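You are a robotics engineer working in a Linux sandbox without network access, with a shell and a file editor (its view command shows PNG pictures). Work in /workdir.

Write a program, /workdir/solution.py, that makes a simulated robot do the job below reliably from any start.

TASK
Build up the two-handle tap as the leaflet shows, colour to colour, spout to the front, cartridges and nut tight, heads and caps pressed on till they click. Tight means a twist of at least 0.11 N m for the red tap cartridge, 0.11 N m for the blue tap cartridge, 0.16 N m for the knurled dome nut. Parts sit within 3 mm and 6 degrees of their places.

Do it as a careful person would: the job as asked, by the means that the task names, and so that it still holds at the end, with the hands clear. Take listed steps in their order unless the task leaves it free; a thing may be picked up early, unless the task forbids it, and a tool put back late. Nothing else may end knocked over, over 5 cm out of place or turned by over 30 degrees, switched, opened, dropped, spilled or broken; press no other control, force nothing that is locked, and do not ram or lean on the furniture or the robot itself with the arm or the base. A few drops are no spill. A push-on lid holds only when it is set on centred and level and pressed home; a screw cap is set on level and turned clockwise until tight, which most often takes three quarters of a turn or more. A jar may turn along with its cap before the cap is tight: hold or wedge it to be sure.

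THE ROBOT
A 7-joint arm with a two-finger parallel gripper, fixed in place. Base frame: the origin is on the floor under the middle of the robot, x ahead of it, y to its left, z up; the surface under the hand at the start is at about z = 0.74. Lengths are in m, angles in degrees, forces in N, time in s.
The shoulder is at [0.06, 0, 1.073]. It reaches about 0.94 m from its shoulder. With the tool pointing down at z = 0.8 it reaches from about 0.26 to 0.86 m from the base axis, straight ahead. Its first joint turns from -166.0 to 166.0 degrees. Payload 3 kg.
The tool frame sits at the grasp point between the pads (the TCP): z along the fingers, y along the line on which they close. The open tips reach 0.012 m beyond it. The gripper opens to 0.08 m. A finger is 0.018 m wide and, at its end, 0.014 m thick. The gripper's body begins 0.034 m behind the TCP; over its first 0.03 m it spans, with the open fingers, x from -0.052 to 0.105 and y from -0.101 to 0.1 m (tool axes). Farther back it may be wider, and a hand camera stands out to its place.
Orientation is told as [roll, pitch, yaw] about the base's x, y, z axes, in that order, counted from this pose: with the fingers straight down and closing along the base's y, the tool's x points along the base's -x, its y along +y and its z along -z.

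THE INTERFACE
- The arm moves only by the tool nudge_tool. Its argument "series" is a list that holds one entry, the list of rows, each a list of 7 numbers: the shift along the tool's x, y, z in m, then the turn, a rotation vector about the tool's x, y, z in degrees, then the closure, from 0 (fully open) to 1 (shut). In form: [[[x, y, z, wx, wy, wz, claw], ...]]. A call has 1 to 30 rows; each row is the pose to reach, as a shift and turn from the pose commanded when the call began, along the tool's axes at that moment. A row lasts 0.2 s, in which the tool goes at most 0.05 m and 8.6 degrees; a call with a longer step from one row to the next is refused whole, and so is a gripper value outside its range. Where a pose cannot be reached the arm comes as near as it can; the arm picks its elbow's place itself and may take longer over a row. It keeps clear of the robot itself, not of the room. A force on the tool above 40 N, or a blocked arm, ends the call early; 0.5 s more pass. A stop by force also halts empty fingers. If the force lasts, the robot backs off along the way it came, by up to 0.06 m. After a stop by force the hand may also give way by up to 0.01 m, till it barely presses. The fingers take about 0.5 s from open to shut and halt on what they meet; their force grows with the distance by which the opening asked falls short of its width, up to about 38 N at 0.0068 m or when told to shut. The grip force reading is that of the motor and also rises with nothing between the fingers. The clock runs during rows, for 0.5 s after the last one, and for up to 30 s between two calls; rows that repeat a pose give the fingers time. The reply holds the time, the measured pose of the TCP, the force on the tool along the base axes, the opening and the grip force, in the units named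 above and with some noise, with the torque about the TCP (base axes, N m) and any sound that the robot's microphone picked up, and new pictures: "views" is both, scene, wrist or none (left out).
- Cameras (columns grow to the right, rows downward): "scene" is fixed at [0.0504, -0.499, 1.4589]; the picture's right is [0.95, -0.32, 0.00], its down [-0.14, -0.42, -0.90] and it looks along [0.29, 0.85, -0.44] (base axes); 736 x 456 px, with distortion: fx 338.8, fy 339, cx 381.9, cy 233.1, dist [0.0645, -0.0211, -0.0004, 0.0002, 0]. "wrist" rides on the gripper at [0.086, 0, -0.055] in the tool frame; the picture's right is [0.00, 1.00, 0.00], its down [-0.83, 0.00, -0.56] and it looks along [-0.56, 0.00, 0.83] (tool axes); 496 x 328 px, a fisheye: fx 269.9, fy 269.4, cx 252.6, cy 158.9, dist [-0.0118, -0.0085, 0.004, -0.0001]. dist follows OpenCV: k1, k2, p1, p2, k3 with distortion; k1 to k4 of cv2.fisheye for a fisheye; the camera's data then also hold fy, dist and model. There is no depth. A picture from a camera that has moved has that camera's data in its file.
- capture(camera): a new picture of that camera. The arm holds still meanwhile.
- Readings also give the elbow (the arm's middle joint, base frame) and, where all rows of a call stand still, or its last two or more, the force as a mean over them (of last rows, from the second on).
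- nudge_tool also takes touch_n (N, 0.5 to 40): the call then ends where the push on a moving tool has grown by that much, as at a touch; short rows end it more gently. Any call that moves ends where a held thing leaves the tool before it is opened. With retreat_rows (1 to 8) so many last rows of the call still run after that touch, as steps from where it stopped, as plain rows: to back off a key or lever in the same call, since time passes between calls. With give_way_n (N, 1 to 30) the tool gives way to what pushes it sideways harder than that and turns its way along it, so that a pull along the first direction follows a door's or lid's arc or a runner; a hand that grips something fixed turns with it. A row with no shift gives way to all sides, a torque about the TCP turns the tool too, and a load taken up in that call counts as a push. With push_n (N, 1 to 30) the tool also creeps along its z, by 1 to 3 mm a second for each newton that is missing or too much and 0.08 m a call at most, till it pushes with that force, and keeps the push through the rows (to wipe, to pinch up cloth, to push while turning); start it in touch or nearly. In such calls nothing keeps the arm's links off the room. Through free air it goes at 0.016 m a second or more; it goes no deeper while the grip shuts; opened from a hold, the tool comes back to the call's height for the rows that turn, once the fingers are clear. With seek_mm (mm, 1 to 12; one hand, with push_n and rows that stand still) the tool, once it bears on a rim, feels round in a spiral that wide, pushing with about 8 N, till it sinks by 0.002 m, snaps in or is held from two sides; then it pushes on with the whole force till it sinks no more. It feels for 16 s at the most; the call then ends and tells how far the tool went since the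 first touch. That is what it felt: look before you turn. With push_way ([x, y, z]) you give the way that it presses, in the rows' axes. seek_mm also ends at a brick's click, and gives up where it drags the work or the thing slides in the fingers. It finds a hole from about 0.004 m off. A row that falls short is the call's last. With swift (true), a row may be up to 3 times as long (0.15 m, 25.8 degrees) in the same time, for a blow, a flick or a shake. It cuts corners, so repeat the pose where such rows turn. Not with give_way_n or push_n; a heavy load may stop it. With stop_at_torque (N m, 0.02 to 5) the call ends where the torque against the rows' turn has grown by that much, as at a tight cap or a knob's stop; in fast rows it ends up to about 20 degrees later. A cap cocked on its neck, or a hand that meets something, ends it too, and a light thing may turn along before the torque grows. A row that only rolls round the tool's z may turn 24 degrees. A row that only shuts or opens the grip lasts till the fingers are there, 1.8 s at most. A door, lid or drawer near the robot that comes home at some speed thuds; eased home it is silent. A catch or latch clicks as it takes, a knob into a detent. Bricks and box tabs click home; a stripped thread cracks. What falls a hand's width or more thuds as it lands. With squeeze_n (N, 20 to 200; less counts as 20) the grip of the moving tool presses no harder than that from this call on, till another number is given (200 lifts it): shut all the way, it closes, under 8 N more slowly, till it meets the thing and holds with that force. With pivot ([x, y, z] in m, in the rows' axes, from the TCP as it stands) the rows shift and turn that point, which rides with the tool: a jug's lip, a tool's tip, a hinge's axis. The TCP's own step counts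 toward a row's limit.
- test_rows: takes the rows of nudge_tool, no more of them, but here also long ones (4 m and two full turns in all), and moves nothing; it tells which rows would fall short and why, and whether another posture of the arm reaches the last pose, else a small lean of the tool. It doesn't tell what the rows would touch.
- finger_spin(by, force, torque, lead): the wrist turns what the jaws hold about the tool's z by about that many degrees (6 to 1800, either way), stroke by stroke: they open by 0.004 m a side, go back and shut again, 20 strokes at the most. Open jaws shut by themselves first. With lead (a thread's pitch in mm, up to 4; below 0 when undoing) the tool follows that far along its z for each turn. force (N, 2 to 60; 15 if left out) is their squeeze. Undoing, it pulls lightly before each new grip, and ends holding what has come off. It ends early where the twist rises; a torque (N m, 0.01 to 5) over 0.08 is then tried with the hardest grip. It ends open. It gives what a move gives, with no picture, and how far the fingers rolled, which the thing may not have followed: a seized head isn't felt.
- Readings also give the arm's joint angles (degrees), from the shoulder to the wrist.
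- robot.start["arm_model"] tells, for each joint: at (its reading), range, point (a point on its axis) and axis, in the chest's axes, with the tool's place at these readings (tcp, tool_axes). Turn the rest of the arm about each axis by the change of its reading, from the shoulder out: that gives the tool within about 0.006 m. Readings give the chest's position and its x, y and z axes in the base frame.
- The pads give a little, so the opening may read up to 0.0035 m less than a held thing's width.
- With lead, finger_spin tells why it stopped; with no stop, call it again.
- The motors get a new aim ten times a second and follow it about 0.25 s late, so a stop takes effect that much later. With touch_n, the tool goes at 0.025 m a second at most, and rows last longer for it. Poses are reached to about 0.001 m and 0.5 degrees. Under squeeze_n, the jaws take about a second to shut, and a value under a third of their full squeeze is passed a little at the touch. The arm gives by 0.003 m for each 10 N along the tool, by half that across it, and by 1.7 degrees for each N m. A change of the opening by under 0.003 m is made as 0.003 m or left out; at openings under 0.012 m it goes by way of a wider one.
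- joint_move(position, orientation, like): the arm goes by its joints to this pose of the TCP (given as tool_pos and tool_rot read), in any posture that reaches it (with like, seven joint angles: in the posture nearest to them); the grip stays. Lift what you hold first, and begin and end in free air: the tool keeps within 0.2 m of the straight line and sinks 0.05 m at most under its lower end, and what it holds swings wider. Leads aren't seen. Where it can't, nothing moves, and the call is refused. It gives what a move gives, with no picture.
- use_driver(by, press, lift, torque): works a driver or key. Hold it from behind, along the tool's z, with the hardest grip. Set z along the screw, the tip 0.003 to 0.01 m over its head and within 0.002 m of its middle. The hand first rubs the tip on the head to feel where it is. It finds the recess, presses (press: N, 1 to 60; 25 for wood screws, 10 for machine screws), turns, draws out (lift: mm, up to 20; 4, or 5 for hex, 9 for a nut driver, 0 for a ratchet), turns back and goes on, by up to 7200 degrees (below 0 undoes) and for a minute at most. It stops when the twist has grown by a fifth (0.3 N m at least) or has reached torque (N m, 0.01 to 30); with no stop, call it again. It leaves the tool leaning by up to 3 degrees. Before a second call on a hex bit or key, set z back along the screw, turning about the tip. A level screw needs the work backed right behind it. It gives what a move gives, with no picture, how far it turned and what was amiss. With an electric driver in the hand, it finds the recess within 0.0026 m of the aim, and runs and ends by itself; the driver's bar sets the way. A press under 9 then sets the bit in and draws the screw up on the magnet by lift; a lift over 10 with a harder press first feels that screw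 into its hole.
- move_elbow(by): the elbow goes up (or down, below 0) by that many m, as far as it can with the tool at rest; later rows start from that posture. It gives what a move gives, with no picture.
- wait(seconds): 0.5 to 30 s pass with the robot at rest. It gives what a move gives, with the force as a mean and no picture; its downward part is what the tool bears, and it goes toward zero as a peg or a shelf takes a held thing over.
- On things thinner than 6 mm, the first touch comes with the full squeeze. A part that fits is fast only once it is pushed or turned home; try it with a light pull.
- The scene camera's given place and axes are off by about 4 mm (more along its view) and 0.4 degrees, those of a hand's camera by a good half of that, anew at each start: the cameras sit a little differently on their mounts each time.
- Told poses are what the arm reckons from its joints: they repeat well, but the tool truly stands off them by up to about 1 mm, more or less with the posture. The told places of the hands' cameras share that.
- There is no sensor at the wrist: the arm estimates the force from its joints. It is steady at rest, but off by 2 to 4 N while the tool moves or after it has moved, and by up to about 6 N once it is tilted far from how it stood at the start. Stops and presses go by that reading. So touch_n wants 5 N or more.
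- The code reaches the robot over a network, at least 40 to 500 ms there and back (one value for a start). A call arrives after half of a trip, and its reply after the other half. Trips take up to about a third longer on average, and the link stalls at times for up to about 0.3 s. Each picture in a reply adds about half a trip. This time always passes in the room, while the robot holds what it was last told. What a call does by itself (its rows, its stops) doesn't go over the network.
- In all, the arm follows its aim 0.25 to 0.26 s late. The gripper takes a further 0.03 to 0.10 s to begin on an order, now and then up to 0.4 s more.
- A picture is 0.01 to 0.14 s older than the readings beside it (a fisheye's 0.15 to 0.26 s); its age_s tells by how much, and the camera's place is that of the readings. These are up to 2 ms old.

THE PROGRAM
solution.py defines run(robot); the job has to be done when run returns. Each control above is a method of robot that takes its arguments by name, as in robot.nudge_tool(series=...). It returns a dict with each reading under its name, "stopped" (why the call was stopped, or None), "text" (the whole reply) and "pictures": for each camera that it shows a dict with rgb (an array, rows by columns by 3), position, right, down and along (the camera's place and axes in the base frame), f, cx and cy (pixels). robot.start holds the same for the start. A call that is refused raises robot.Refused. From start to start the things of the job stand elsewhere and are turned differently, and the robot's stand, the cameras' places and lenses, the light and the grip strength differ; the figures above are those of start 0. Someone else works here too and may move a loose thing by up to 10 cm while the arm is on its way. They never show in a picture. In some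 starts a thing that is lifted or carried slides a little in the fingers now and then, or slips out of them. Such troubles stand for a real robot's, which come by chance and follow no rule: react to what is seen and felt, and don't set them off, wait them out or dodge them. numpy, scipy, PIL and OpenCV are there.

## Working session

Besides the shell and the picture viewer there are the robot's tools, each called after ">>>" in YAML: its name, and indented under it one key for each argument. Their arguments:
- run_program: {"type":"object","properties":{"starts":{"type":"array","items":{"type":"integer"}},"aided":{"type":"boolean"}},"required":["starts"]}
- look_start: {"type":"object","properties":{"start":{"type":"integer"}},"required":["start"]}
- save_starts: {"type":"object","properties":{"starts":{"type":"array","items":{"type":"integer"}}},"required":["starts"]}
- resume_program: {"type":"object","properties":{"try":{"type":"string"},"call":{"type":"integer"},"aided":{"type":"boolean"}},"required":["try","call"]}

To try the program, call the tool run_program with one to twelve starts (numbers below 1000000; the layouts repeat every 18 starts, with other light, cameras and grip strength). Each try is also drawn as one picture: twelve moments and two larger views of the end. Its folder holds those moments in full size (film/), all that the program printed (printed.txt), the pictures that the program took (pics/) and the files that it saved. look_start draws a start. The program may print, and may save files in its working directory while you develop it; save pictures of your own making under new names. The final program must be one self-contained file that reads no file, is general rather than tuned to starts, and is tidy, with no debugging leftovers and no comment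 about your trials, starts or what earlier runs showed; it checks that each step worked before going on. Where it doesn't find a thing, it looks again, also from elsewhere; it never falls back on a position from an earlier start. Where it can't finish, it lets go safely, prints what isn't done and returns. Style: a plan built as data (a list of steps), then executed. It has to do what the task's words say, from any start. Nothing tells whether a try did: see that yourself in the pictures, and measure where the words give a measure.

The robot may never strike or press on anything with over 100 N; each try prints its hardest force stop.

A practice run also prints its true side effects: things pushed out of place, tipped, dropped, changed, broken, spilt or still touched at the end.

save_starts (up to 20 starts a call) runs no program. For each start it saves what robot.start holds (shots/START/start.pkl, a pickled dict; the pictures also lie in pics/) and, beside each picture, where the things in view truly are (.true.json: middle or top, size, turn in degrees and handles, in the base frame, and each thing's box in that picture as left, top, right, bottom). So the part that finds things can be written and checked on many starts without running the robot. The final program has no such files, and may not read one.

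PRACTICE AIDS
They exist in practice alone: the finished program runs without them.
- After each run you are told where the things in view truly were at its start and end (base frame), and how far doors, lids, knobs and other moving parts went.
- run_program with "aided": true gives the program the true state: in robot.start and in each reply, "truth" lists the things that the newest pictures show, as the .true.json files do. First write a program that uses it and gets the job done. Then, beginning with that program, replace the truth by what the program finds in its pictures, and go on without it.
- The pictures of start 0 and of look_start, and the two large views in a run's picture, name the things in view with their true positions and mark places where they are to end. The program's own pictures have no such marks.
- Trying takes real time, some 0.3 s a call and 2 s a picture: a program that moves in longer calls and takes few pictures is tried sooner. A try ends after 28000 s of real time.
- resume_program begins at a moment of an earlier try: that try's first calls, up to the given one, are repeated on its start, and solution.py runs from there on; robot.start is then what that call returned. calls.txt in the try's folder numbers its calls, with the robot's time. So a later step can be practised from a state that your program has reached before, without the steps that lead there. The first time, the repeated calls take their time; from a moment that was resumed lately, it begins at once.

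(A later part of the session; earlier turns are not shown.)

```bash
cd /workdir; cat src/70_builder*
```

```text
# ---------------------------------------------------------------- moving about and handling things

class Trouble(Exception):
    """Something did not go as planned; the message tells what."""


Way = namedtuple("Way", "cost thing grip goal")


class Worker:
    """Moves the hand through the scene, looks at things, takes them and puts them down.

    load is the thing in the hand and hold its pose in the tool frame.
    """

    CLEAR, HEADROOM = 0.012, 0.062
    TAP_VIEWS = [(-60, 0, 0.22), (0, 12, 0.2), (45, 0, 0.2), (30, -20, 0.22), (-30, -20, 0.22)]
    TABLE_VIEWS = [(0.25, -0.05, -70, 5, 0.36), (0.25, -0.05, -15, 5, 0.36), (0.22, -0.12, -45, 28, 0.33),
                   (0, -0.17, 0, 25, 0.33), (-0.22, -0.17, 0, 25, 0.33), (-0.33, -0.1, 60, 15, 0.36),
                   (-0.33, 0.08, 35, 12, 0.39), (-0.3, 0.08, -10, 22, 0.39), (-0.3, -0.06, -55, 10, 0.38),
                   (-0.1, -0.1, 0, 0, 0.38), (0, 0, 0, 0, 0.3)]

    def __init__(self, robot):
        self.arm, self.scene, self.load, self.hold, self.surveys = Arm(robot), None, None, None, 0

    @property
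    def home(self):
        out = unit((self.scene.tap.p - SHOULDER) * [1, 1, 0])
        return Pose(SHOULDER + 0.5 * out, hand(heading(out) + 25))

    def must(self, done, what):
        if not done:
            raise Trouble(what)

    def room(self, tool, obstacles):
        """The gap round the hand and its load in flight."""
        gap = obstacles.hand_gap(tool, max(self.arm.opening, self.arm.width), self.HEADROOM)
        if self.load and gap > 0:
            gap = min(gap, obstacles.gap(tool @ self.hold, load_hull(self.load.kind), self.HEADROOM))
        return gap if reachable(tool) else -1.0

    def above(self, tool, obstacles):
        """The lowest pose straight over this one from which the hand can fly."""
        poses = [tool.raised(z) for z in np.arange(0, 0.2, 0.01)]
        return poses[np.argmax([min(self.room(pose, obstacles), self.CLEAR) // MM for pose in poses])]

    def route(self, start, end, obstacles):
        """The corners of a free way, or None."""
        def free(corners, least):
            return all(self.room(pose.raised(0.1 * MM), obstacles) >= least
                       for a, b in zip([start] + corners, corners) for pose in between(a, b, 0.015, 7))

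        def arches(*stops):
            for z in np.arange(min(start.p[2], end.p[2]), TABLE + 0.42, 0.03):
                high = [Pose([*pose.p[:2], z], pose.R) for pose in (start, *stops, end)]
                corners = high[int(z < start.p[2] + MM):len(high) - (z < end.p[2] + MM)] + [end]
                if free(corners, clear):
                    yield corners

        clear = min(self.CLEAR, max(self.room(start, obstacles), -8 * MM), max(self.room(end, obstacles), 0)) - MM
        ways = itertools.chain([[end]] * free([end], Obstacles.FAR - MM), itertools.islice(arches(), 0, 7, 3),
                               itertools.islice(arches(self.home), 0, 7, 3))
        return next((corners for corners in ways if self.arm.can(start, *corners)), None)

    def rise(self):
        """Feels its way up to where the hand can fly."""
        start = self.above(self.arm.aim, self.scene.obstacles([self.load]))
        if start.p[2] > self.arm.aim.p[2] + MM:
            self.must(self.arm.move(start, touch_n=2.5 * TOUCH), "the hand could not rise")

    def goto(self, goal, opening=None):
        """Rises, sets the jaws, flies over the goal and feels its way down to it."""
        arm, obstacles = self.arm, self.scene.obstacles([self.load])
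        self.rise()
        if opening is not None:
            arm.grip(opening)
            self.rise()
        end = self.above(goal, obstacles)
        corners = self.route(arm.aim, end, obstacles)
        if not corners:
            self.unwind(0)
            corners = self.route(arm.aim, end, obstacles)
        self.must(corners, "there is no free way")
        self.must(arm.move(*corners), "the hand was stopped in flight")
        if end.p[2] > goal.p[2] + MM:
            self.must(arm.move(goal, touch_n=TOUCH), "the hand met something on its way down")

    def unwind(self, limit=25):
        """Brings the elbow back over the hand where it has wandered aside by more than limit."""
        arm, home, out = self.arm, self.home, heading(self.home.p - SHOULDER)
        if abs(arm.joints[2]) >= limit:
            self.rise()
            obstacles = self.scene.obstacles([self.load])
            ends = [home, Pose(home.p, arm.aim.R), Pose((home.p + [*arm.aim.p[:2], home.p[2]]) / 2, arm.aim.R)]
            corners = next(filter(None, (self.route(arm.aim, end, obstacles) for end in ends)), None)
            self.must(corners and arm.move(*corners), "the arm can't unwind")
            arm.read(arm.robot.joint_move(position=home.p.tolist(), orientation=[0, 0, out + 25],
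                                          like=[out, 0, 0, 125, 0, 60, -25]))

    def look_at(self, target, yaw, pitch, distance):
        """A view of the target from about the given side, in a list; empty where the hand can't get there."""
        obstacles = self.scene.obstacles()
        for lifted in range(0, 40, 5):
            tool = viewpoint(target, yaw, pitch - lifted, distance)
            if self.room(tool, obstacles) >= self.CLEAR and self.arm.can(tool):
                self.goto(tool)
                return [self.arm.look()]
        return []

    def find_tap(self):
        """Finds the tap and calibrates the hand's camera on it."""
        arm = self.arm
        home, views = arm.aim, [View(picture) for picture in arm.robot.start["pictures"].values()]
        for yaw in (0, 60, -60, 120):
            if yaw:
                arm.move(Pose(home.p, hand(yaw, -15)), touch_n=2 * TOUCH)
                views.append(arm.look())
            for _, guess in guess_tap(views)[:2]:
                tools = [viewpoint(guess.at(0.05 * Z), heading(guess.R[:, 1]), pitch, 0.3) for pitch in (0, -10, -20)]
                tools = [tool for tool in tools if reachable(tool)]
                if not tools or not arm.move(tools[0], touch_n=2 * TOUCH):
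                    continue
                close = [arm.look()]
                merit, guess = (guess_tap(close) or [(0, None)])[0]
                if merit > 5:
                    self.scene = Scene(guess)
                    for side, pitch, distance in self.TAP_VIEWS:
                        close += self.look_at(guess.at(0.05 * Z), heading(guess.R[:, 1]) + side, pitch, distance)
                    self.scene.tap, arm.camera, worst = calibrate(close, guess_tap(close[:3])[0][1])
                    if worst > 0.45:
                        return
        raise Trouble("the tap was not found")

    def survey(self):
        """Maps the table, from somewhat other places each time."""
        tap, views = self.scene.tap, []
        aside = (0, 14, -14, 7, -7)[self.surveys % 5]
        self.surveys += 1
        self.rise()
        self.arm.grip(OPEN)
        self.unwind()
        for u, v, side, pitch, distance in self.TABLE_VIEWS:
            views += self.look_at(tap.at([u, v, 0]), heading(tap.R[:, 1]) + side + aside, pitch, distance)
        self.scene.update(views)
        self.unwind()

    def locate(self, thing):
        """Corrects the pose of a thing by one more view."""
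        thing.views.append(self.arm.look())
        pose, fits = refine(thing.kind, thing.pose, thing.views, (8, 6, 4, 3, 2, 1.5, 1.5))
        self.must(fits > 0.2, f"the {thing.kind.name} is not where it was")
        thing.pose = pose

    def inspect(self, thing, reach=0.04, least=0.3):
        """Finds the thing's pose anew from several sides; false if it is not there."""
        views, reach = [], reach + thing.kind.size
        for side, pitch in ((-60, 10), (-5, 0), (50, 10), (105, 0)):
            views += self.look_at(thing.middle, heading(thing.middle - SHOULDER) + side, pitch, 0.12 + 0.8 * reach)
        pose, fits = self.scene.recognise(thing, views, reach) if views else (None, 0)
        print("  inspect", thing.kind.name, len(views), round(fits, 2), [(round(angle_between(p.axis, Z)), round(f, 2)) for p, f in sorted(DEBUG, key=lambda r: -r[1])[:7]])
        if fits > least:
            thing.pose, thing.views = pose, views
        return fits > least

    def search(self, kind):
        """Looks for a thing that isn't on the map: closely at likely places, and then all over the table."""
        scene = self.scene
        for place in scene.suspects(kind):
            thing = Thing(kind, Pose(place))
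            if self.inspect(thing, 0.09, 0.38):
                thing.views = []
                scene.clutter = scene.clutter[cKDTree(thing.skin[:, :2]).query(scene.clutter[:, :2])[0] > 0.012]
                scene.things.append(thing)
                scene.falls.setdefault(kind, place)
                return
        self.survey()

    def choose(self, things, goals, rough=False):
        """The best way to bring one of the things to one of the goals; its cost is infinite if there is none."""
        ways = [zip(transfers(thing, goals, self.scene.obstacles([thing]), rough), itertools.repeat(thing)) for thing in things]
        for (cost, grip, goal), thing in itertools.islice(heapq.merge(*ways, key=lambda way: way[0][0]), 30):
            there = goal.pose @ thing.pose.inverse() @ grip.tool
            if self.arm.can(grip.tool.raised(0.07), grip.tool, grip.tool.raised(0.07), there.raised(0.07), there):
                return Way(cost, thing, grip, goal)
        return Way(np.inf, things[0], None, None)

    def take(self, thing, grip):
        """Looks at the thing once more from over its grip, and grips it, unless the grip turns out to be barred."""
        arm, held = self.arm, thing.pose.inverse() @ grip.tool
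        self.rise()
        arm.grip(grip.opening)
        obstacles = self.scene.obstacles()
        ahead = self.above(grip.tool.shifted(0.09 * Z - 0.045 * grip.tool.R[:, 0]), obstacles)
        for tool in (ahead, self.above(off(grip.tool), obstacles)):
            if tool is not ahead or self.room(tool, obstacles) >= self.CLEAR:
                self.goto(tool)
                self.locate(thing)
        tool = over_table(thing.pose @ held, obstacles.floor, grip.opening)
        if (np.abs(tool.at(hand_hull(OPEN).corners) - grip.tool.at(hand_hull(OPEN).corners)).max() > 4 * MM
                and access(tool, grip.opening, self.scene.obstacles([thing]), thing.skin) == np.inf):
            return False
        thing.views = []
        self.must(arm.move(off(tool).raised(0.01), off(tool), tool.shifted((off(tool).p - tool.p) / 4), touch_n=TOUCH)
                  and arm.move(tool, step=3 * MM, touch_n=TOUCH), f"the fingers met something over the {thing.kind.name}")
        arm.grip(0, squeeze_n=60 if thing.kind is SPOUT else SQUEEZE)
        self.must(abs(arm.width - grip.handle.width + 1.5 * MM) < 4 * MM, f"the fingers missed the {thing.kind.name}")
        self.load, self.hold = thing, arm.tool.inverse() @ thing.pose
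        self.hold.p[1] = held.inverse().p[1]
        return True

    def let_go(self):
        """Opens the fingers a little and draws them off what they held."""
        arm = self.arm
        if self.load:
            self.load.pose, self.load = arm.tool @ self.hold, None
        arm.grip(arm.width + 8 * MM)
        self.must(arm.move(off(arm.aim), touch_n=2 * TOUCH), "the fingers could not get clear")

    def put_down(self, pose):
        """Sets the load on the table."""
        tool = pose @ self.hold.inverse()
        self.goto(tool.raised(0.012))
        self.arm.move(tool.raised(-MM), step=3 * MM, touch_n=TOUCH - 2)
        thing = self.load
        self.let_go()
        thing.pose = pose

    def shift(self, thing, goals):
        """Moves a thing to one of the goals on the table; false if there is no grip for that."""
        way = self.choose([thing], goals, rough=True)
        if way.grip and self.take(thing, way.grip):
            self.put_down(way.goal.pose)
        return way.grip is not None

    def tip(self, pivot, arc):
        """Lifts the load, turns it by arc about the pivot and lowers it till it or the fingers touch."""
        arm = self.arm
        lifted = arm.aim.raised(0.02)
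        self.must(arm.move(lifted) and arm.follow([tipped(lifted, pivot, arc * t) for t in np.linspace(0, 1, 14)]),
                  "the hand could not swing")
        arm.move(over_table(arm.aim.raised(-0.06), self.scene.tap.p[2]), step=3 * MM, touch_n=TOUCH - 1)

    def turn_over(self, thing):
        """Turns a toppled thing by a quarter. One that is still on its side then is pressed on the table
        while the hand swings back, and is turned by another quarter."""
        arm, scene, obstacles = self.arm, self.scene, self.scene.obstacles([thing])
        swing = next((swing for swing in itertools.islice(swings(thing, obstacles), 12)
                      if arm.can(swing.grip.tool.raised(0.07), swing.grip.tool, swing.sweep[0])), None)
        if not swing:
            goals, roomy = [], {}
            for goal in spots(scene, thing, thing.pose.R, obstacles, 10):
                key = *goal.pose.p.round(3), *goal.pose.axis.round(2)
                if key not in roomy:
                    roomy[key] = next(swings(Thing(thing.kind, goal.pose), obstacles), None)
                if roomy[key] and np.linalg.norm(goal.pose.p - thing.pose.p) > 0.02:
                    goals.append(Goal(goal.cost + roomy[key].grip.cost + 9, goal.pose))
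            if not self.shift(thing, goals):
                self.shove(thing, goals)
        elif self.take(thing, swing.grip):
            self.tip(swing.pivot, swing.arc)
            if swing.pivots:
                arm.push(10)
                arm.push(10, [tipped(arm.aim, swing.pivot, -swing.arc * t) for t in np.linspace(0, 0.9, 20)])
                self.tip(swing.pivot, 0.9 * swing.arc)
            self.let_go()
            thing.pose = Pose([*thing.middle[:2], scene.tap.p[2]])

    def shove(self, thing, goals):
        """Pushes a thing to where it can be gripped and brought to one of the goals."""
        arm, obstacles = self.arm, self.scene.obstacles([thing])
        for _, tool, shift in sorted(shoves(thing, obstacles), key=lambda shove: shove[0])[:12]:
            if next(transfers(Thing(thing.kind, thing.pose.shifted(shift)), goals, obstacles, True), None) and arm.can(tool):
                self.goto(tool, 0.0)
                arm.move(tool.shifted(shift + 3 * MM * unit(shift)), step=4 * MM, touch_n=TOUCH)
                arm.move(arm.aim.shifted(-3 * MM * unit(shift)), touch_n=TOUCH)
                thing.pose, thing.views = thing.pose.shifted(arm.tool.p - tool.p), []
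                return
        raise Trouble(f"the {thing.kind.name} can't be gripped where it lies")
```

```bash
cd /workdir; cat src/80_plan*
```

```text
# ---------------------------------------------------------------- building the tap

class Step(namedtuple("Step", "action kind u entry let_go seat twist turns", defaults=[0] * 6)):
    """u is the place along the tap. Heights are those of the part's foot over the table, in mm:
    where it first meets its guide, where the fingers leave it, and where it ends."""

    def pose(self, tap, height, swivel=0):
        return tap @ Pose([self.u * MM, 0, height * MM], turn(Z, swivel - 90))

    def goals(self, tap):
        return [Goal(0, self.pose(tap, self.let_go, swivel)) for swivel in range(0, 360, 10 if self.kind.round else 360)]


def stands(thing):
    return thing.kind.round and thing.pose.axis[2] > 0.99


def toppled(thing):
    """Whether a thing lies in a way that no single move of the hand can put right."""
    return thing.kind.round and thing.kind not in CARTRIDGE.values() and thing.pose.axis[2] < 0.75


class Builder(Worker):
    """The actions that the steps of the plan name."""

    EASY = 5.5

    def __init__(self, robot):
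        super().__init__(robot)
        self.fitted = {}

    def resting_places(self, thing, step, obstacles):
        """Goals on the table for a thing; each also costs what it takes to fit the thing from there."""
        kind, seats, goals = thing.kind, step.goals(self.scene.tap), []
        attitudes = [turn(Y, 11.5) if kind is SPOUT else np.eye(3)] + [thing.pose.R] * int(thing.pose.axis[2] < 0.7)
        for attitude in attitudes:
            known = {}
            for goal in spots(self.scene, thing, attitude, obstacles, 3 if attitude[2, 2] > 0.7 else 5):
                moved = Thing(kind, goal.pose)
                key = tuple(goal.pose.p.round(3)) if stands(moved) else len(known)
                if key not in known:
                    known[key] = min(ease(moved, seats, obstacles), 30)
                goals.append((Goal(goal.cost + known[key], goal.pose), known[key]))
        return goals

    def stage(self, thing, step, cost, also=()):
        """Moves a thing to a place from which it is clearly easier to fit than at this cost, if there is one."""
        places = self.resting_places(thing, step, self.scene.obstacles([thing], also))
        goals = [goal for goal, then in places if then < cost - 1]
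        moved = self.shift(thing, goals)
        if not moved and cost == np.inf:
            self.shove(thing, goals)
        return moved or cost == np.inf

    def fetch(self, step):
        """Takes the step's part in a grip that can fit it; returns the pose to bring it to."""
        scene, kind = self.scene, step.kind
        if not scene.loose(kind):
            self.search(kind)
        for _ in range(12):
            things = sorted(scene.loose(kind), key=lambda thing: (not stands(thing), not thing.views))
            self.must(things, f"no {kind.name} is in sight")
            thing = things[0]
            sure = stands(thing) and kind not in scene.falls
            if not (sure or thing.views or self.inspect(thing)):
                scene.things.remove(thing)
                self.search(kind)
            elif toppled(thing):
                scene.falls[kind] = thing.middle
                self.turn_over(thing)
            else:
                way = self.choose(list(filter(stands, things)) if sure else [thing], step.goals(scene.tap))
                if (way.cost < self.EASY or not self.stage(way.thing, step, way.cost)) and self.take(way.thing, way.grip):
                    return way.goal.pose
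        raise Trouble(f"the {kind.name} can't be brought to a good place")

    def insert(self, step, force=10):
        """Brings the step's part over its place and lowers it, feeling for the way where it meets a rim."""
        arm, tool = self.arm, self.fetch(step) @ self.hold.inverse()
        lead = (step.entry - step.let_go) * MM
        self.goto(tool.raised(lead + 0.016))
        if arm.move(tool.raised(lead + 4 * MM), touch_n=TOUCH):
            arm.settle(tool.raised(lead + 4 * MM))
        guided = False
        for spiral in (4, 7, 10, 0):
            arm.move(Pose([*arm.aim.p[:2], tool.p[2] - 2 * MM], tool.R), step=3 * MM, touch_n=TOUCH - 2)
            self.must(arm.width > 0.008, f"the {step.kind.name} slipped out")
            if arm.tool.p[2] < tool.p[2] + min(lead - 3 * MM, 6 * MM if guided else 2.5 * MM):
                return
            self.must(spiral, f"the {step.kind.name} does not go onto its place")
            arm.push(force, seek_mm=spiral)
            guided = "two sides" in arm.text or "snap" in arm.text
            if guided and lead < 6 * MM:
                return

    def mount(self, step, force=10):
        """The step's part, which is put on its place unless it is there already."""
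        if step not in self.fitted:
            self.insert(step, force)
            thing = self.fitted[step] = self.load
            self.arm.move(self.arm.aim.raised(0.3 * MM))
            self.let_go()
            thing.pose, thing.loose = step.pose(self.scene.tap, step.let_go if step.turns else step.seat), False
        return self.fitted[step]

    def expect(self, step, there):
        """Gives the step's part up for lost unless it was found on its place."""
        if not there:
            self.fitted.pop(step).loose = True
            self.scene.falls[step.kind] = self.arm.tool.p
            raise Trouble(f"the {step.kind.name} is not on the tap")

    def stance(self, step, heights, opening, arcs=(0,)):
        """A pose of the hand on the axis of the step's seated part, and the arc that it can turn clockwise from there."""
        seat, obstacles = step.pose(self.scene.tap, step.seat), self.scene.obstacles([self.fitted[step]])
        out, options = heading(seat.p - SHOULDER), []
        for height, arc, pitch, middle in itertools.product(heights, arcs, range(0, -25, -4), range(-30, 91, 15)):
            tools = [Pose(seat.at(height * Z), hand(out + middle + arc / 2 - yaw, pitch)) for yaw in range(0, arc + 1, 10)]
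            cost = max(strain(tool.p, tool.R) for tool in tools) - arc / 100 + 2 * (pitch < 0) + 100 * height
            options.append((cost, arc, tools))
        for cost, arc, tools in sorted(options, key=lambda option: option[0]):
            if cost < np.inf and all(obstacles.hand_gap(tool, opening) > 0 for tool in tools) and self.arm.can(*tools[::3]):
                return tools[0], arc
        raise Trouble(f"the {step.kind.name} can't be reached on the tap")

    def press_top(self, step, force=TOUCH):
        """Presses on the step's part with the shut fingertips; returns how far it stands over its seat."""
        arm, (tool, _) = self.arm, self.stance(step, [step.kind.ends[1, 2] + 0.012], 0.0)
        tool = tool.shifted(-0.012 * (tool.axis + Z) + MM * Z)
        self.goto(tool.raised(0.018), 0.0)
        arm.move(tool.raised(-0.005 - 0.3 * MM * force), step=1.5 * MM, touch_n=force)
        proud = arm.tool.p[2] - tool.p[2]
        print("  proud", step.kind.name, round(proud / MM, 1), arm.force, arm.snaps)
        self.must(arm.move(tool.raised(0.02), step=0.01), "the hand could not rise")
        self.expect(step, proud > -3 * MM)
        return proud

    def lay(self, step):
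        """Lays the part on its place and sees that it hides the brass that it goes round."""
        thing = self.mount(step)
        self.rise()
        view, collar = self.arm.look(), step.kind.shape.pieces[0]
        points = thing.pose.at(ring(collar.profile[0, 0], collar.height / 2, 36))
        facing = points[np.argsort(np.linalg.norm(points - view.pose.p, axis=1))[:9]]
        print("  brass", thing.kind.name, view.read("brass", facing).mean().round(2))
        self.expect(step, view.read("brass", facing).mean() < 0.6)

    def click_on(self, step):
        snaps = self.arm.snaps
        self.mount(step, 25)
        for force in (27, 33):
            proud = self.press_top(step, force)
            if self.arm.snaps > snaps:
                break
        self.must(proud < (2.5 * MM if self.arm.snaps > snaps else MM), f"the {step.kind.name} does not click home")

    def stroke(self, step, start, arc, pace):
        """Grips the part at the tool pose start, turns it by arc, in calls of pace degrees, and goes back open.

        Returns whether it was tight: then it bears the twist, and its corners wedge the fingers apart.
        """
        arm, thing, handle = self.arm, self.fitted[step], HANDLES[step.kind][0]
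        rows = int(np.ceil(pace / (20 if start.axis[2] < -0.9999 else 7.5)))
        sink = min(thing.pose.p[2] - step.pose(self.scene.tap, step.seat).p[2],
                   (step.let_go - step.seat) * MM / step.turns * arc / 360)
        poses = [(thing.pose @ start).turned(turn(Z, -arc * t)).raised(-sink * t) for t in np.linspace(0, 1, 1 + rows * arc // pace)]
        arm.opening, narrowest, tight, log = 0, OPEN, False, []
        for done in range(rows + 1, len(poses) + 1, rows):
            arm.follow(poses[done - rows - 1:done], squeeze_n=SQUEEZE + 4)
            self.must(abs(arm.width - handle.width) < 4 * MM, f"the {step.kind.name} is not between the fingers")
            narrowest = min(narrowest, arm.width)
            tight = arm.width > narrowest + 0.4 * MM and arm.torque[2] > step.twist + 0.06
            log.append(f"{arm.width*1e3:.1f}/{arm.torque[2]:.2f}")
            if tight:
                break
        if pace < arc: print("  test", step.kind.name, *log)
        thing.pose, arm.opening = thing.pose.raised(-sink), handle.width + 8 * MM
        self.must(arm.follow(poses[:done][::-1]), "the hand could not turn back")
        arm.trust(0.4)
        return tight

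    def screw_on(self, step):
        """Turns the part down stroke by stroke, and on till it is tight; the fingers slip long before a thread gives."""
        thing, handle = self.mount(step), HANDLES[step.kind][0]
        seat = step.pose(self.scene.tap, step.seat)
        tool, arc = self.stance(step, handle.points[0, 2] + np.array([13, 16]) * MM, handle.width + 8 * MM, (120, 60))
        start = seat.inverse() @ tool
        self.goto(thing.pose @ start, handle.width + 8 * MM)
        self.arm.settle(thing.pose @ start)
        while thing.pose.p[2] > seat.p[2] + 0.1 * MM:
            self.stroke(step, start, arc, arc)
        for _ in range(4):
            for _ in range(240 // arc):
                self.stroke(step, start, arc, arc)
            if self.stroke(step, start, 60, 5):
                self.must(self.press_top(step) < 2 * MM, f"the {step.kind.name} is stuck over its seat")
                return
        raise Trouble(f"the {step.kind.name} does not get tight")

    def square_spout(self, step):
        """Swivels the spout to the front by pinching its tube at the place where it belongs."""
        arm, tap = self.arm, self.scene.tap
        point = step.pose(tap, step.seat).at(np.array([142, 0, 71]) * MM)
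        tool = min((Pose(point, hand(heading(tap.R[:, 1]) + yaw)) for yaw in (0, 180)), key=lambda t: strain(t.p, t.R))
        self.goto(tool, OPEN)
        arm.settle(tool)
        arm.grip(0, squeeze_n=20)
        self.must(abs(arm.width - 0.016) < 4 * MM, "the spout is not between the fingers")
        self.let_go()

    def clear_front(self, step):
        """Moves the loose parts that the mounted spout would hang over."""
        scene = self.scene
        spout = Thing(SPOUT, step.pose(scene.tap, step.seat))
        for later in (s for s in PLAN[PLAN.index(step):] if s.kind is not SPOUT):
            for thing in scene.loose(later.kind):
                seats, others = later.goals(scene.tap), [thing, *scene.loose(SPOUT)]
                cost = min(ease(thing, seats, scene.obstacles(others, [spout])), 30)
                if cost > ease(thing, seats, scene.obstacles(others)) + 1.2:
                    self.stage(thing, later, cost, [spout])

    def free_hand(self):
        """Puts down what the hand still holds and rises."""
        thing, scene = self.load, self.scene
        if thing:
            scene.falls[thing.kind] = self.arm.tool.p
            self.arm.grip(0)
        if thing and self.arm.width > 0.003:
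            self.rise()
            obstacles = scene.obstacles([thing])
            goals = spots(scene, thing, thing.pose.R, obstacles)
            tools = [goal.pose @ self.hold.inverse() for goal in goals]
            for goal, tool in sorted(zip(goals, tools), key=lambda pair: pair[0].cost + strain(pair[1].p, pair[1].R)):
                if access(tool, self.arm.width + 8 * MM, obstacles, np.zeros((0, 3))) < np.inf:
                    self.put_down(goal.pose)
                    break
        else:
            self.load = None
            self.let_go()
        self.rise()

    def carry_out(self, step):
        """Does a step; after a mishap it frees the hand, looks at everything again and starts the step anew."""
        for tries_left in range(5, -1, -1):
            try:
                self.unwind()
                return getattr(self, step.action)(step)
            except Trouble as trouble:
                if not tries_left:
                    raise
                print(f"Trying again, as {trouble}.")
                self.scene.mishaps.append(self.arm.tool)
                self.free_hand()
                self.survey()


RED, BLUE = -90, 90
PLAN = [
    Step("lay", BASE_RING, RED, 59, 44, 44),
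    Step("lay", BASE_RING, BLUE, 59, 44, 44),
    Step("screw_on", CARTRIDGE["blue"], BLUE, 59, 51, 46, 0.11, 3),
    Step("screw_on", CARTRIDGE["red"], RED, 59, 51, 46, 0.11, 3),
    Step("lay", SHROUD, RED, 60, 52, 52),
    Step("lay", SHROUD, BLUE, 60, 52, 52),
    Step("lay", GLIDE_RING, 0, 94, 66, 44),
    Step("clear_front", SPOUT, 0, seat=49),
    Step("lay", SPOUT, 0, 94, 49, 49),
    Step("square_spout", SPOUT, 0, seat=49),
    Step("lay", GLIDE_RING, 0, 94, 89, 89),
    Step("screw_on", NUT, 0, 107, 105, 94.5, 0.16, 6),
    Step("square_spout", SPOUT, 0, seat=49),
    Step("click_on", HEAD["red"], RED, 100, 97, 86),
    Step("click_on", HEAD["blue"], BLUE, 100, 97, 86),
    Step("click_on", CAP["red"], RED, 114, 111, 107.6),
    Step("click_on", CAP["blue"], BLUE, 114, 111, 107.6),
]


def run(robot):
    builder, steps = Builder(robot), list(PLAN)
    try:
        builder.find_tap()
        builder.survey()
        while steps:
            builder.carry_out(steps[0])
            steps.pop(0)
        print("The tap is built up.")
    except (Trouble, robot.Refused) as trouble:
        print(f"Giving up, as {trouble}. Not done:")
        for step in steps:
            print(f"  {step.action.replace('_', ' ')}: {step.kind.name}")
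    if builder.scene:
        with contextlib.suppress(Trouble, robot.Refused):
            builder.free_hand()
            builder.goto(builder.home)
```

```bash
cd /workdir; cat src/10_head.py src/35_parts.py src/40_arm.py
```

```text
"""Builds up the two-handle tap as its leaflet shows.

The robot finds the tap, calibrates its hand camera on it, maps the loose parts and then works
through PLAN. Lengths are in m and angles in degrees; the shapes of the parts are given in mm.
"""
import contextlib
import functools
import heapq
import itertools
from collections import namedtuple

import cv2
import numpy as np
from scipy.spatial import cKDTree
from scipy.spatial.transform import Rotation

MM = 0.001
X, Y, Z = np.eye(3)


def unit(v):
    v = np.asarray(v, float)
    return v / (np.linalg.norm(v, axis=-1, keepdims=True) + 1e-12)


def turn(axis, degrees):
    return Rotation.from_rotvec(unit(axis) * degrees, degrees=True).as_matrix()


def twist(vector):
    """Rotation matrix of a rotation vector in radians."""
    return cv2.Rodrigues(np.asarray(vector, float))[0]


def angle_between(a, b):
    return np.degrees(np.arccos(np.clip(np.dot(unit(a), unit(b)), -1, 1)))


def swing(a, b):
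    """The shortest rotation that takes direction a to direction b."""
    axis = np.cross(a, b)
    if np.linalg.norm(axis) < 1e-9:
        axis = np.cross(a, X if abs(unit(a)[0]) < 0.9 else Y)
    return turn(axis, angle_between(a, b))


def heading(v):
    return np.degrees(np.arctan2(v[1], v[0]))


def wrap(degrees):
    return (degrees + 180) % 360 - 180


class Pose:
    """A place p and axes R."""

    def __init__(self, p=(0, 0, 0), R=np.eye(3)):
        self.p, self.R = np.array(p, float), np.array(R, float)

    def __matmul__(self, other):
        return Pose(self.at(other.p), self.R @ other.R)

    def at(self, points):
        return np.asarray(points) @ self.R.T + self.p

    def local(self, points):
        return (np.asarray(points) - self.p) @ self.R

    def inverse(self):
        return Pose(-self.p @ self.R, self.R.T)

    def shifted(self, by):
        return Pose(self.p + by, self.R)

    def raised(self, by):
        return self.shifted(Z * by)

    def turned(self, R, about=None):
        about = self.p if about is None else about
        return Pose(about + R @ (self.p - about), R @ self.R)

    @property
    def axis(self):
        return self.R[:, 2]



# ---------------------------------------------------------------- the tap and its parts

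TABLE = 0.74


def sleeve(inner, outer, height):
    return [(inner, 0), (outer, 0), (outer, height), (inner, height)]


BOSSES = [Lathe(sleeve(10, 15.7, 14.8), [1, 2, 3], [1], at=(u, 0, 44)) for u in (-90, 90)]
POST = Lathe([(0, 0), (10.7, 0), (10.7, 47.9), (9.3, 49.2), (5.5, 49.2), (5.5, 61.6), (4.7, 62.4), (0, 62.4)],
             [1, 2, 6], [1], at=(0, 0, 44))
MARKS = [Box((u - 18.3, -42.4, 18), (u + 18.3, -31.6, 18)) for u in (-90, 90)]
TAP = Shape(*BOSSES, POST, *MARKS)
TAP_BODY = Shape(*BOSSES, POST, Box((-140, -45, 0), (140, 45, 18)), Box((-118, -29, 18), (118, 29, 44)))


def patch(xs, ys, z):
    return np.array(list(itertools.product(xs, ys, [z])), float)


def stack(*points):
    return np.concatenate(points)


def sheath(path, radius):
    """Points round a line of points."""
    return stack(*(p + ring(radius, 0, 6) @ swing(Z, q - p).T for p, q in zip(path[:-1], path[1:])))


def lying(yaws, pitch=0, roll=0, low=0, high=0):
    """Ways to rest: axes, and the lowest and highest place of the origin."""
    return [(turn(Z, yaw) @ turn(Y, pitch) @ turn(X, roll), low * MM, max(low, high) * MM) for yaw in yaws]


UPRIGHT = lying([0])
SLIDING, TURNING, TUMBLING = np.array([[1, 1, 0, 0, 0, 0], [1, 1, 0, 0, 0, 1], [1, 1, 1, 1, 1, 1]])


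class Kind:
    """A kind of loose thing, and how it is told in pictures.

    probes are (colour, weight, points in mm); the very first point is the one searched for.
    rests are the ways in which it is laid out, freedom tells which shifts and turns are open in them,
    and tilts are those in which it may lie after a fall.
    """

    def __init__(self, name, count, shape, probes, rests=UPRIGHT, freedom=SLIDING, tilts=(0, 20, 95, 180)):
        self.name, self.count, self.shape = name, count, shape
        self.rests, self.freedom, self.tilts = rests, freedom, tilts
        self.probes = [(colour, weight, np.array(points, float) * MM) for colour, weight, points in probes]
        low, high = shape.skin.min(0), shape.skin.max(0)
        self.middle, self.size = (low + high) / 2, np.linalg.norm(high - low) / 2
        self.round = len(shape.pieces) == 1 and isinstance(shape.pieces[0], Lathe)
        self.ends = np.array([0 * Z, high[2] * Z] if self.round else [low, high])

    def changes(self, pose):
        """The shifts and turns, six numbers each and of their likely size, that the pose may need."""
        at_rest = any(abs(pose.axis[2] - level) < 1e-5 for level in (-1, *(R[2, 2] for R, _, _ in self.rests)))
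        return np.diag(np.repeat([3 * MM, 3 * MM / self.size], 3))[np.flatnonzero(self.freedom if at_rest else TUMBLING)]


BASE_RING = Kind(
    "base ring", 2, Shape(Lathe([(16.1, 0), (25, 0), (25, 6.5), (22.5, 8), (16.1, 8)], [0, 1, 2, 4], [1])),
    [("grey", 1, ring(20, 8, 16)), ("table", 0.5, ring(8, 4, 6)), ("grey", -0.5, ring(31, 6, 12))],
    tilts=(0, 25, 60, 90))
GLIDE_RING = Kind(
    "glide ring", 2, Shape(Lathe(sleeve(11.3, 18, 5), [0, 1, 2, 3], [1])),
    [("grey", 1, ring(14.6, 4, 12)), ("table", 0.5, ring(4, 4, 4)), ("grey", -0.5, ring(23, 4, 12))],
    tilts=(0, 25, 60, 90))
SHROUD = Kind(
    "shroud", 2, Shape(Lathe([(17.5, 0), (20.5, 0), (20, 18), (18, 25), (13.2, 32), (7.8, 32), (7.8, 29), (17, 22)],
                             [0, 1, 4, 5], [1, 2, 3])),
    [("grey", 1, ring(11, 32, 12)), ("dark", 0.5, ring(3, 32, 4)), ("grey", -0.5, ring(25, 28, 12))])
NUT = Kind(
    "dome nut", 1, Shape(Dome([(6, 0), (18, 0), (18, 17), (15.5, 21), (10, 24), (0, 24), (0, 12), (6, 12)], [0, 1], [1, 2, 3])),
    [("grey", 1.5, stack(ring(3, 20, 3), ring(11, 20, 9))), ("dark", -0.5, ring(3, 24, 4)), ("grey", -0.5, ring(22, 20, 12))])
HEAD_SHAPE = Shape(Lathe([(0, 0), (22, 0), (22, 25), (19, 28), (8.8, 28), (8.8, 21), (0, 21)], [1, 3, 4], [1],
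                         marks=[(4, 0), (22, 15.3), (22, 23.3)]))
CAP_SHAPE = Shape(Lathe([(0, 0), (7.6, 0), (7.6, 6.6), (11, 6.6), (11, 12.8), (6, 14.2), (0, 14.5)], [1, 3, 4], [1, 3]))
CARTRIDGE_SHAPE = Shape(Lathe([(0, 0), (9.3, 0), (9.3, 13.5), (12, 13.5), (12, 16), (10.3, 16), (10.3, 29.5), (7.1, 29.5),
                               (7.1, 40), (4, 40), (4, 53.5), (0, 53.5)], [1, 3, 4, 7, 8, 10], [1, 5, 7, 9]))
HEAD, CAP, CARTRIDGE = {}, {}, {}
for hue, other in (("red", "blue"), ("blue", "red")):
    HEAD[hue] = Kind(f"{hue} head", 1, HEAD_SHAPE, [
        ("grey", 1.3, stack(ring(17, 28, 12), ring(4, 28, 3))), ("grey", -0.5, ring(28, 28, 12)),
        (hue, 1, ring(22, 20, 16)), (other, -1, ring(22, 20, 16))])
    CAP[hue] = Kind(f"{hue} cap", 1, CAP_SHAPE, [
        (hue, 1.5, stack(ring(2, 12, 2), ring(7, 12, 8))), (hue, -1, ring(16, 12, 12))], tilts=(0, 63, 90, 180))
    CARTRIDGE[hue] = Kind(f"{hue} cartridge", 1, CARTRIDGE_SHAPE, [
        ("brass", 1, line((0, 0, 20), (0, 0, 14), 3)), (hue, 1.5, line((0, 0, 33), (0, 0, 37), 3)),
        (other, -1.5, line((0, 0, 33), (0, 0, 37), 3)), ("brass", 0.3, line((0, 0, 46), (0, 0, 51), 3)),
        ("brass", -0.5, stack(ring(17, 20, 6), ring(13, 40, 6)))],
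        lying([0], low=3) + lying(range(0, 360, 10), 102, low=15.5), TURNING, tilts=(0, 70, 102))

SPOUT_PATH = np.array([(18, 0, 19), (40, 0, 19), (136, 0, 68), (160.3, 0, 68), (167.5, 0, 53.5), (167.5, 0, 47)])
SPOUT = Kind(
    "spout", 1, Shape(Lathe(sleeve(11.5, 18, 39), [0, 1, 2, 3], [1]), Tube(SPOUT_PATH, 8.5),
                      Lathe(sleeve(0, 10.2, 18), [1], [1], at=(167.5, 0, 29))),
    [("grey", 1.1, stack([(88, 0, 43.5)], line(*SPOUT_PATH[1:3], 12), SPOUT_PATH[3:], [(28, 0, 19)])),
     ("grey", 0.4, stack(ring(14, 36, 8), ring(8, 20, 3))),
     ("grey", -0.7, sheath(line(*SPOUT_PATH[1:3], 25), 18))],
    [rest for way in ((0, 0, 14), (12, 0, 4), (17, 0, 18), (14, 25, 8, 20), (14, -25, 8, 20), (2, 80, 12, 24), (2, -80, 12, 24))
     for rest in lying(range(0, 360, 6), *way)], TUMBLING)
BLOCK = Kind(
    "valve block", 1, Shape(Box((-50, -28, 0), (50, 28, 16))),
    [("wood", 1.5, stack(patch([0], [0], 16), patch([-44, -15, 15, 44], [-22, 22], 16))),
     ("wood", -1, stack(patch([-40, 0, 40], [-37, 37], 16), patch([-59, 59], [-20, 0, 20], 16)))],
    lying(range(0, 180, 6)), TURNING)
REST = Kind(
    "spout rest", 1, Shape(Box((-30, -77, 0), (30, 106, 14)), Box((-22, -106, 0), (22, -77, 46)),
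                           Lathe(sleeve(0, 9.5, 18), [2], [1], at=(0, 82, 14))),
    [("wood", 1.5, stack(patch([-23, 23], range(0, 101, 33), 12), patch([-23, 23], [-35, -70], 12), patch([-15, 15], [-85, -100], 44))),
     ("wood", -1, stack(patch([-39, 39], range(-100, 101, 40), 12), patch([-20, 20], [115], 12)))],
    lying(range(0, 360, 5)), TURNING)
LEAFLET = Kind(
    "leaflet", 1, Shape(Box((-210, 0, 0), (210, 328, 0), spacing=10)),
    [("table", 1, patch([-190, -160, 160, 190], [-4], 6)), ("table", 1, patch([-222, 222], [0, 15], 0)),
     ("table", -1, patch(range(-200, 201, 50), [12], 0)), ("table", -1, patch([-200, 200], [12, 30, 60], 0))],
    lying(range(-20, 21, 2), roll=54), TURNING)
KINDS = [BLOCK, REST, SPOUT, BASE_RING, GLIDE_RING, SHROUD, NUT, *CARTRIDGE.values(), *HEAD.values(), *CAP.values()]


# ---------------------------------------------------------------- the arm

DOWN = np.diag([-1.0, 1.0, -1.0])
SHOULDER = np.array([0.06, 0.0, 1.073])
OPEN = 0.08
TOUCH, SQUEEZE = 8, 22
CAMERA, CAMERA_LOOK = np.array([0.086, 0, -0.055]), unit([-0.56, 0, 0.83])


def hand(yaw, pitch=0.0, roll=0.0):
    """Tool axes. The camera looks along the heading yaw; a pitch below 0 lifts its look."""
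    return Rotation.from_euler("xyz", [roll, pitch, yaw], degrees=True).as_matrix() @ DOWN


def rotation_vector(R):
    return Rotation.from_matrix(R).as_rotvec()


def dot(a, b):
    return np.sum(a * b, -1)


def yaw_of(p, R):
    """The yaw of tool poses, counted on through the range of the last joint, and that range's middle."""
    middle = np.degrees(np.arctan2(p[..., 1], p[..., 0] - SHOULDER[0])) + 45
    yaw = np.degrees(np.arctan2(-R[..., 1, 0] - R[..., 0, 1], R[..., 1, 1] - R[..., 0, 0]))
    return middle + wrap(yaw - middle), middle


def lean_and_spin(tool):
    """The tool's axes as a lean from straight down and a yaw."""
    return rotation_vector(swing(-Z, tool.axis)), yaw_of(tool.p, tool.R)[0]


def between(a, b, step, spin):
    """Poses from a (left out) to b, at most step and spin apart."""
    (lean_a, yaw_a), (lean_b, yaw_b) = lean_and_spin(a), lean_and_spin(b)
    degrees = np.hypot(np.degrees(np.linalg.norm(lean_b - lean_a)), yaw_b - yaw_a) * (1 + 0.2 * np.linalg.norm(lean_a + lean_b))
    count = int(max(1, np.ceil(np.linalg.norm(b.p - a.p) / step), np.ceil(degrees / spin)))
    return [Pose(a.p + (b.p - a.p) * t, twist(lean_a + (lean_b - lean_a) * t) @ hand(yaw_a + (yaw_b - yaw_a) * t))
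            for t in np.arange(1, count + 1) / count]


def wrist_centre(p, R):
    """Where the forearm ends when it leans toward the shoulder."""
    axis = R[..., 2]
    flange = p - 0.207 * axis
    home = SHOULDER - flange
    return flange + 0.088 * unit(home - dot(home, axis)[..., None] * axis)


def strain(p, R):
    """How awkward tool poses are for the arm: 0 at ease, infinite out of reach."""
    upper, fore, axis = 0.3266, 0.3928, R[..., 2]
    wrist = wrist_centre(p, R) - SHOULDER
    span = np.linalg.norm(wrist, axis=-1)
    dip = (np.arcsin(-wrist[..., 2] / span) + np.radians(12.1)
           + np.arccos(np.clip((span ** 2 + fore ** 2 - upper ** 2) / (2 * span * fore), -1, 1)))
    under = -unit(wrist * [1, 1, 0]) * np.sin(dip)[..., None] - Z * np.cos(dip)[..., None]
    bend = np.degrees(np.arcsin(np.clip(dot(axis, under), -1, 1)))
    lean = np.degrees(np.arccos(np.clip(-axis[..., 2], -1, 1)))
    yaw, middle = yaw_of(p, R)
    cost = (lean / 25 + 2 * ramp(lean, 50, 72) + ((yaw - middle + 20) / 130) ** 2 + 2 * ramp(bend, 5, -30)
            + 0.6 * ramp(abs(span - 0.456), 0.225, 0.257))
    able = (span > 0.2) & (span < 0.713) & (abs(yaw - middle) < 140) & (bend > -30) & (lean < 72)
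    return np.where(able, cost, np.inf)


def reachable(tool):
    return strain(tool.p, tool.R) < np.inf


def viewpoint(target, yaw, pitch, distance):
    """The tool pose from which the hand's camera looks at the target."""
    R = hand(yaw, pitch)
    return Pose(target - R @ (CAMERA + distance * CAMERA_LOOK), R)


class Arm:
    """The robot's controls, in terms of poses in the base frame.

    tool is the measured pose and aim the commanded one, which rows start from.
    """

    def __init__(self, robot):
        self.robot, self.opening, self.camera, self.snaps = robot, OPEN, Camera(), 0
        self.read(robot.start)

    def read(self, reply, aim=None):
        roll, pitch, yaw = reply["tool_rot"]
        self.tool = Pose(reply["tool_pos"], hand(yaw, pitch, roll))
        self.width, self.force = reply["gripper_width"], np.array(reply["wrist_force"])
        self.torque, self.text, self.pictures = np.array(reply["wrist_torque"]), reply["text"], reply.get("pictures")
        self.joints = reply["joint angles"]
        self.stopped = reply["stopped"] or ("out of reach" if "out of reach" in self.text else None)
        self.snaps += any(word in str(reply.get("heard")) for word in ("snap", "click"))
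        self.aim = aim if aim and not self.stopped else self.tool

    def rows(self, poses):
        steps = [self.aim.inverse() @ pose for pose in poses]
        claw = float(np.clip(1 - self.opening / OPEN, 0, 1))
        return [[*s.p.tolist(), *np.degrees(rotation_vector(s.R)).tolist(), claw] for s in steps]

    def follow(self, poses, **options):
        """Runs through the poses, a row each; false where a call was stopped."""
        for i in range(0, len(poses), 30):
            part = poses[i:i + 30]
            self.read(self.robot.nudge_tool(series=[self.rows(part)], **options), part[-1])
            if self.stopped:
                return False
        return True

    def can(self, *poses):
        """Whether the joints allow the way through the poses."""
        way = [pose for a, b in zip((self.aim,) + poses, poses) for pose in between(a, b, 0.3, 50)]
        try:
            return "fall short" not in self.robot.test_rows(series=[self.rows(way)])["text"]
        except self.robot.Refused:
            return False

    def trust(self, share):
        """In free air the measured pose tells where the commanded one has drifted to."""
        off = self.aim.inverse() @ self.tool
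        self.aim = self.aim @ Pose(share * off.p, twist(share * rotation_vector(off.R)))

    def move(self, *poses, step=0.04, spin=8.0, **options):
        """Goes in straight lines through the poses."""
        way = []
        for a, b in zip((self.aim,) + poses, poses):
            way += way[-1:] + between(a, b, step, spin)
        done = self.follow(way, **options)
        self.trust(0.4)
        return done

    def settle(self, pose, within=0.45 * MM):
        """Steps up and back until the joints' friction leaves the tool straight over the pose."""
        for _ in range(3):
            if np.linalg.norm((self.tool.p - pose.p)[:2]) < within or self.stopped:
                break
            self.follow([pose.raised(1.5 * MM), pose, pose], touch_n=TOUCH)
            self.trust(0.6)

    def grip(self, opening, **options):
        self.opening = min(opening, OPEN)
        self.follow([self.aim], **options)

    def push(self, force, poses=(), **options):
        """Presses straight down, standing still or while running through the poses."""
        self.follow(poses or [self.aim] * 8, push_n=force, push_way=(-self.aim.R[2]).tolist(), **options)
        self.aim = self.tool

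    def look(self):
        self.follow([self.aim], views="wrist")
        return View(self.pictures["wrist"], self.camera, self.tool, self.width)
```

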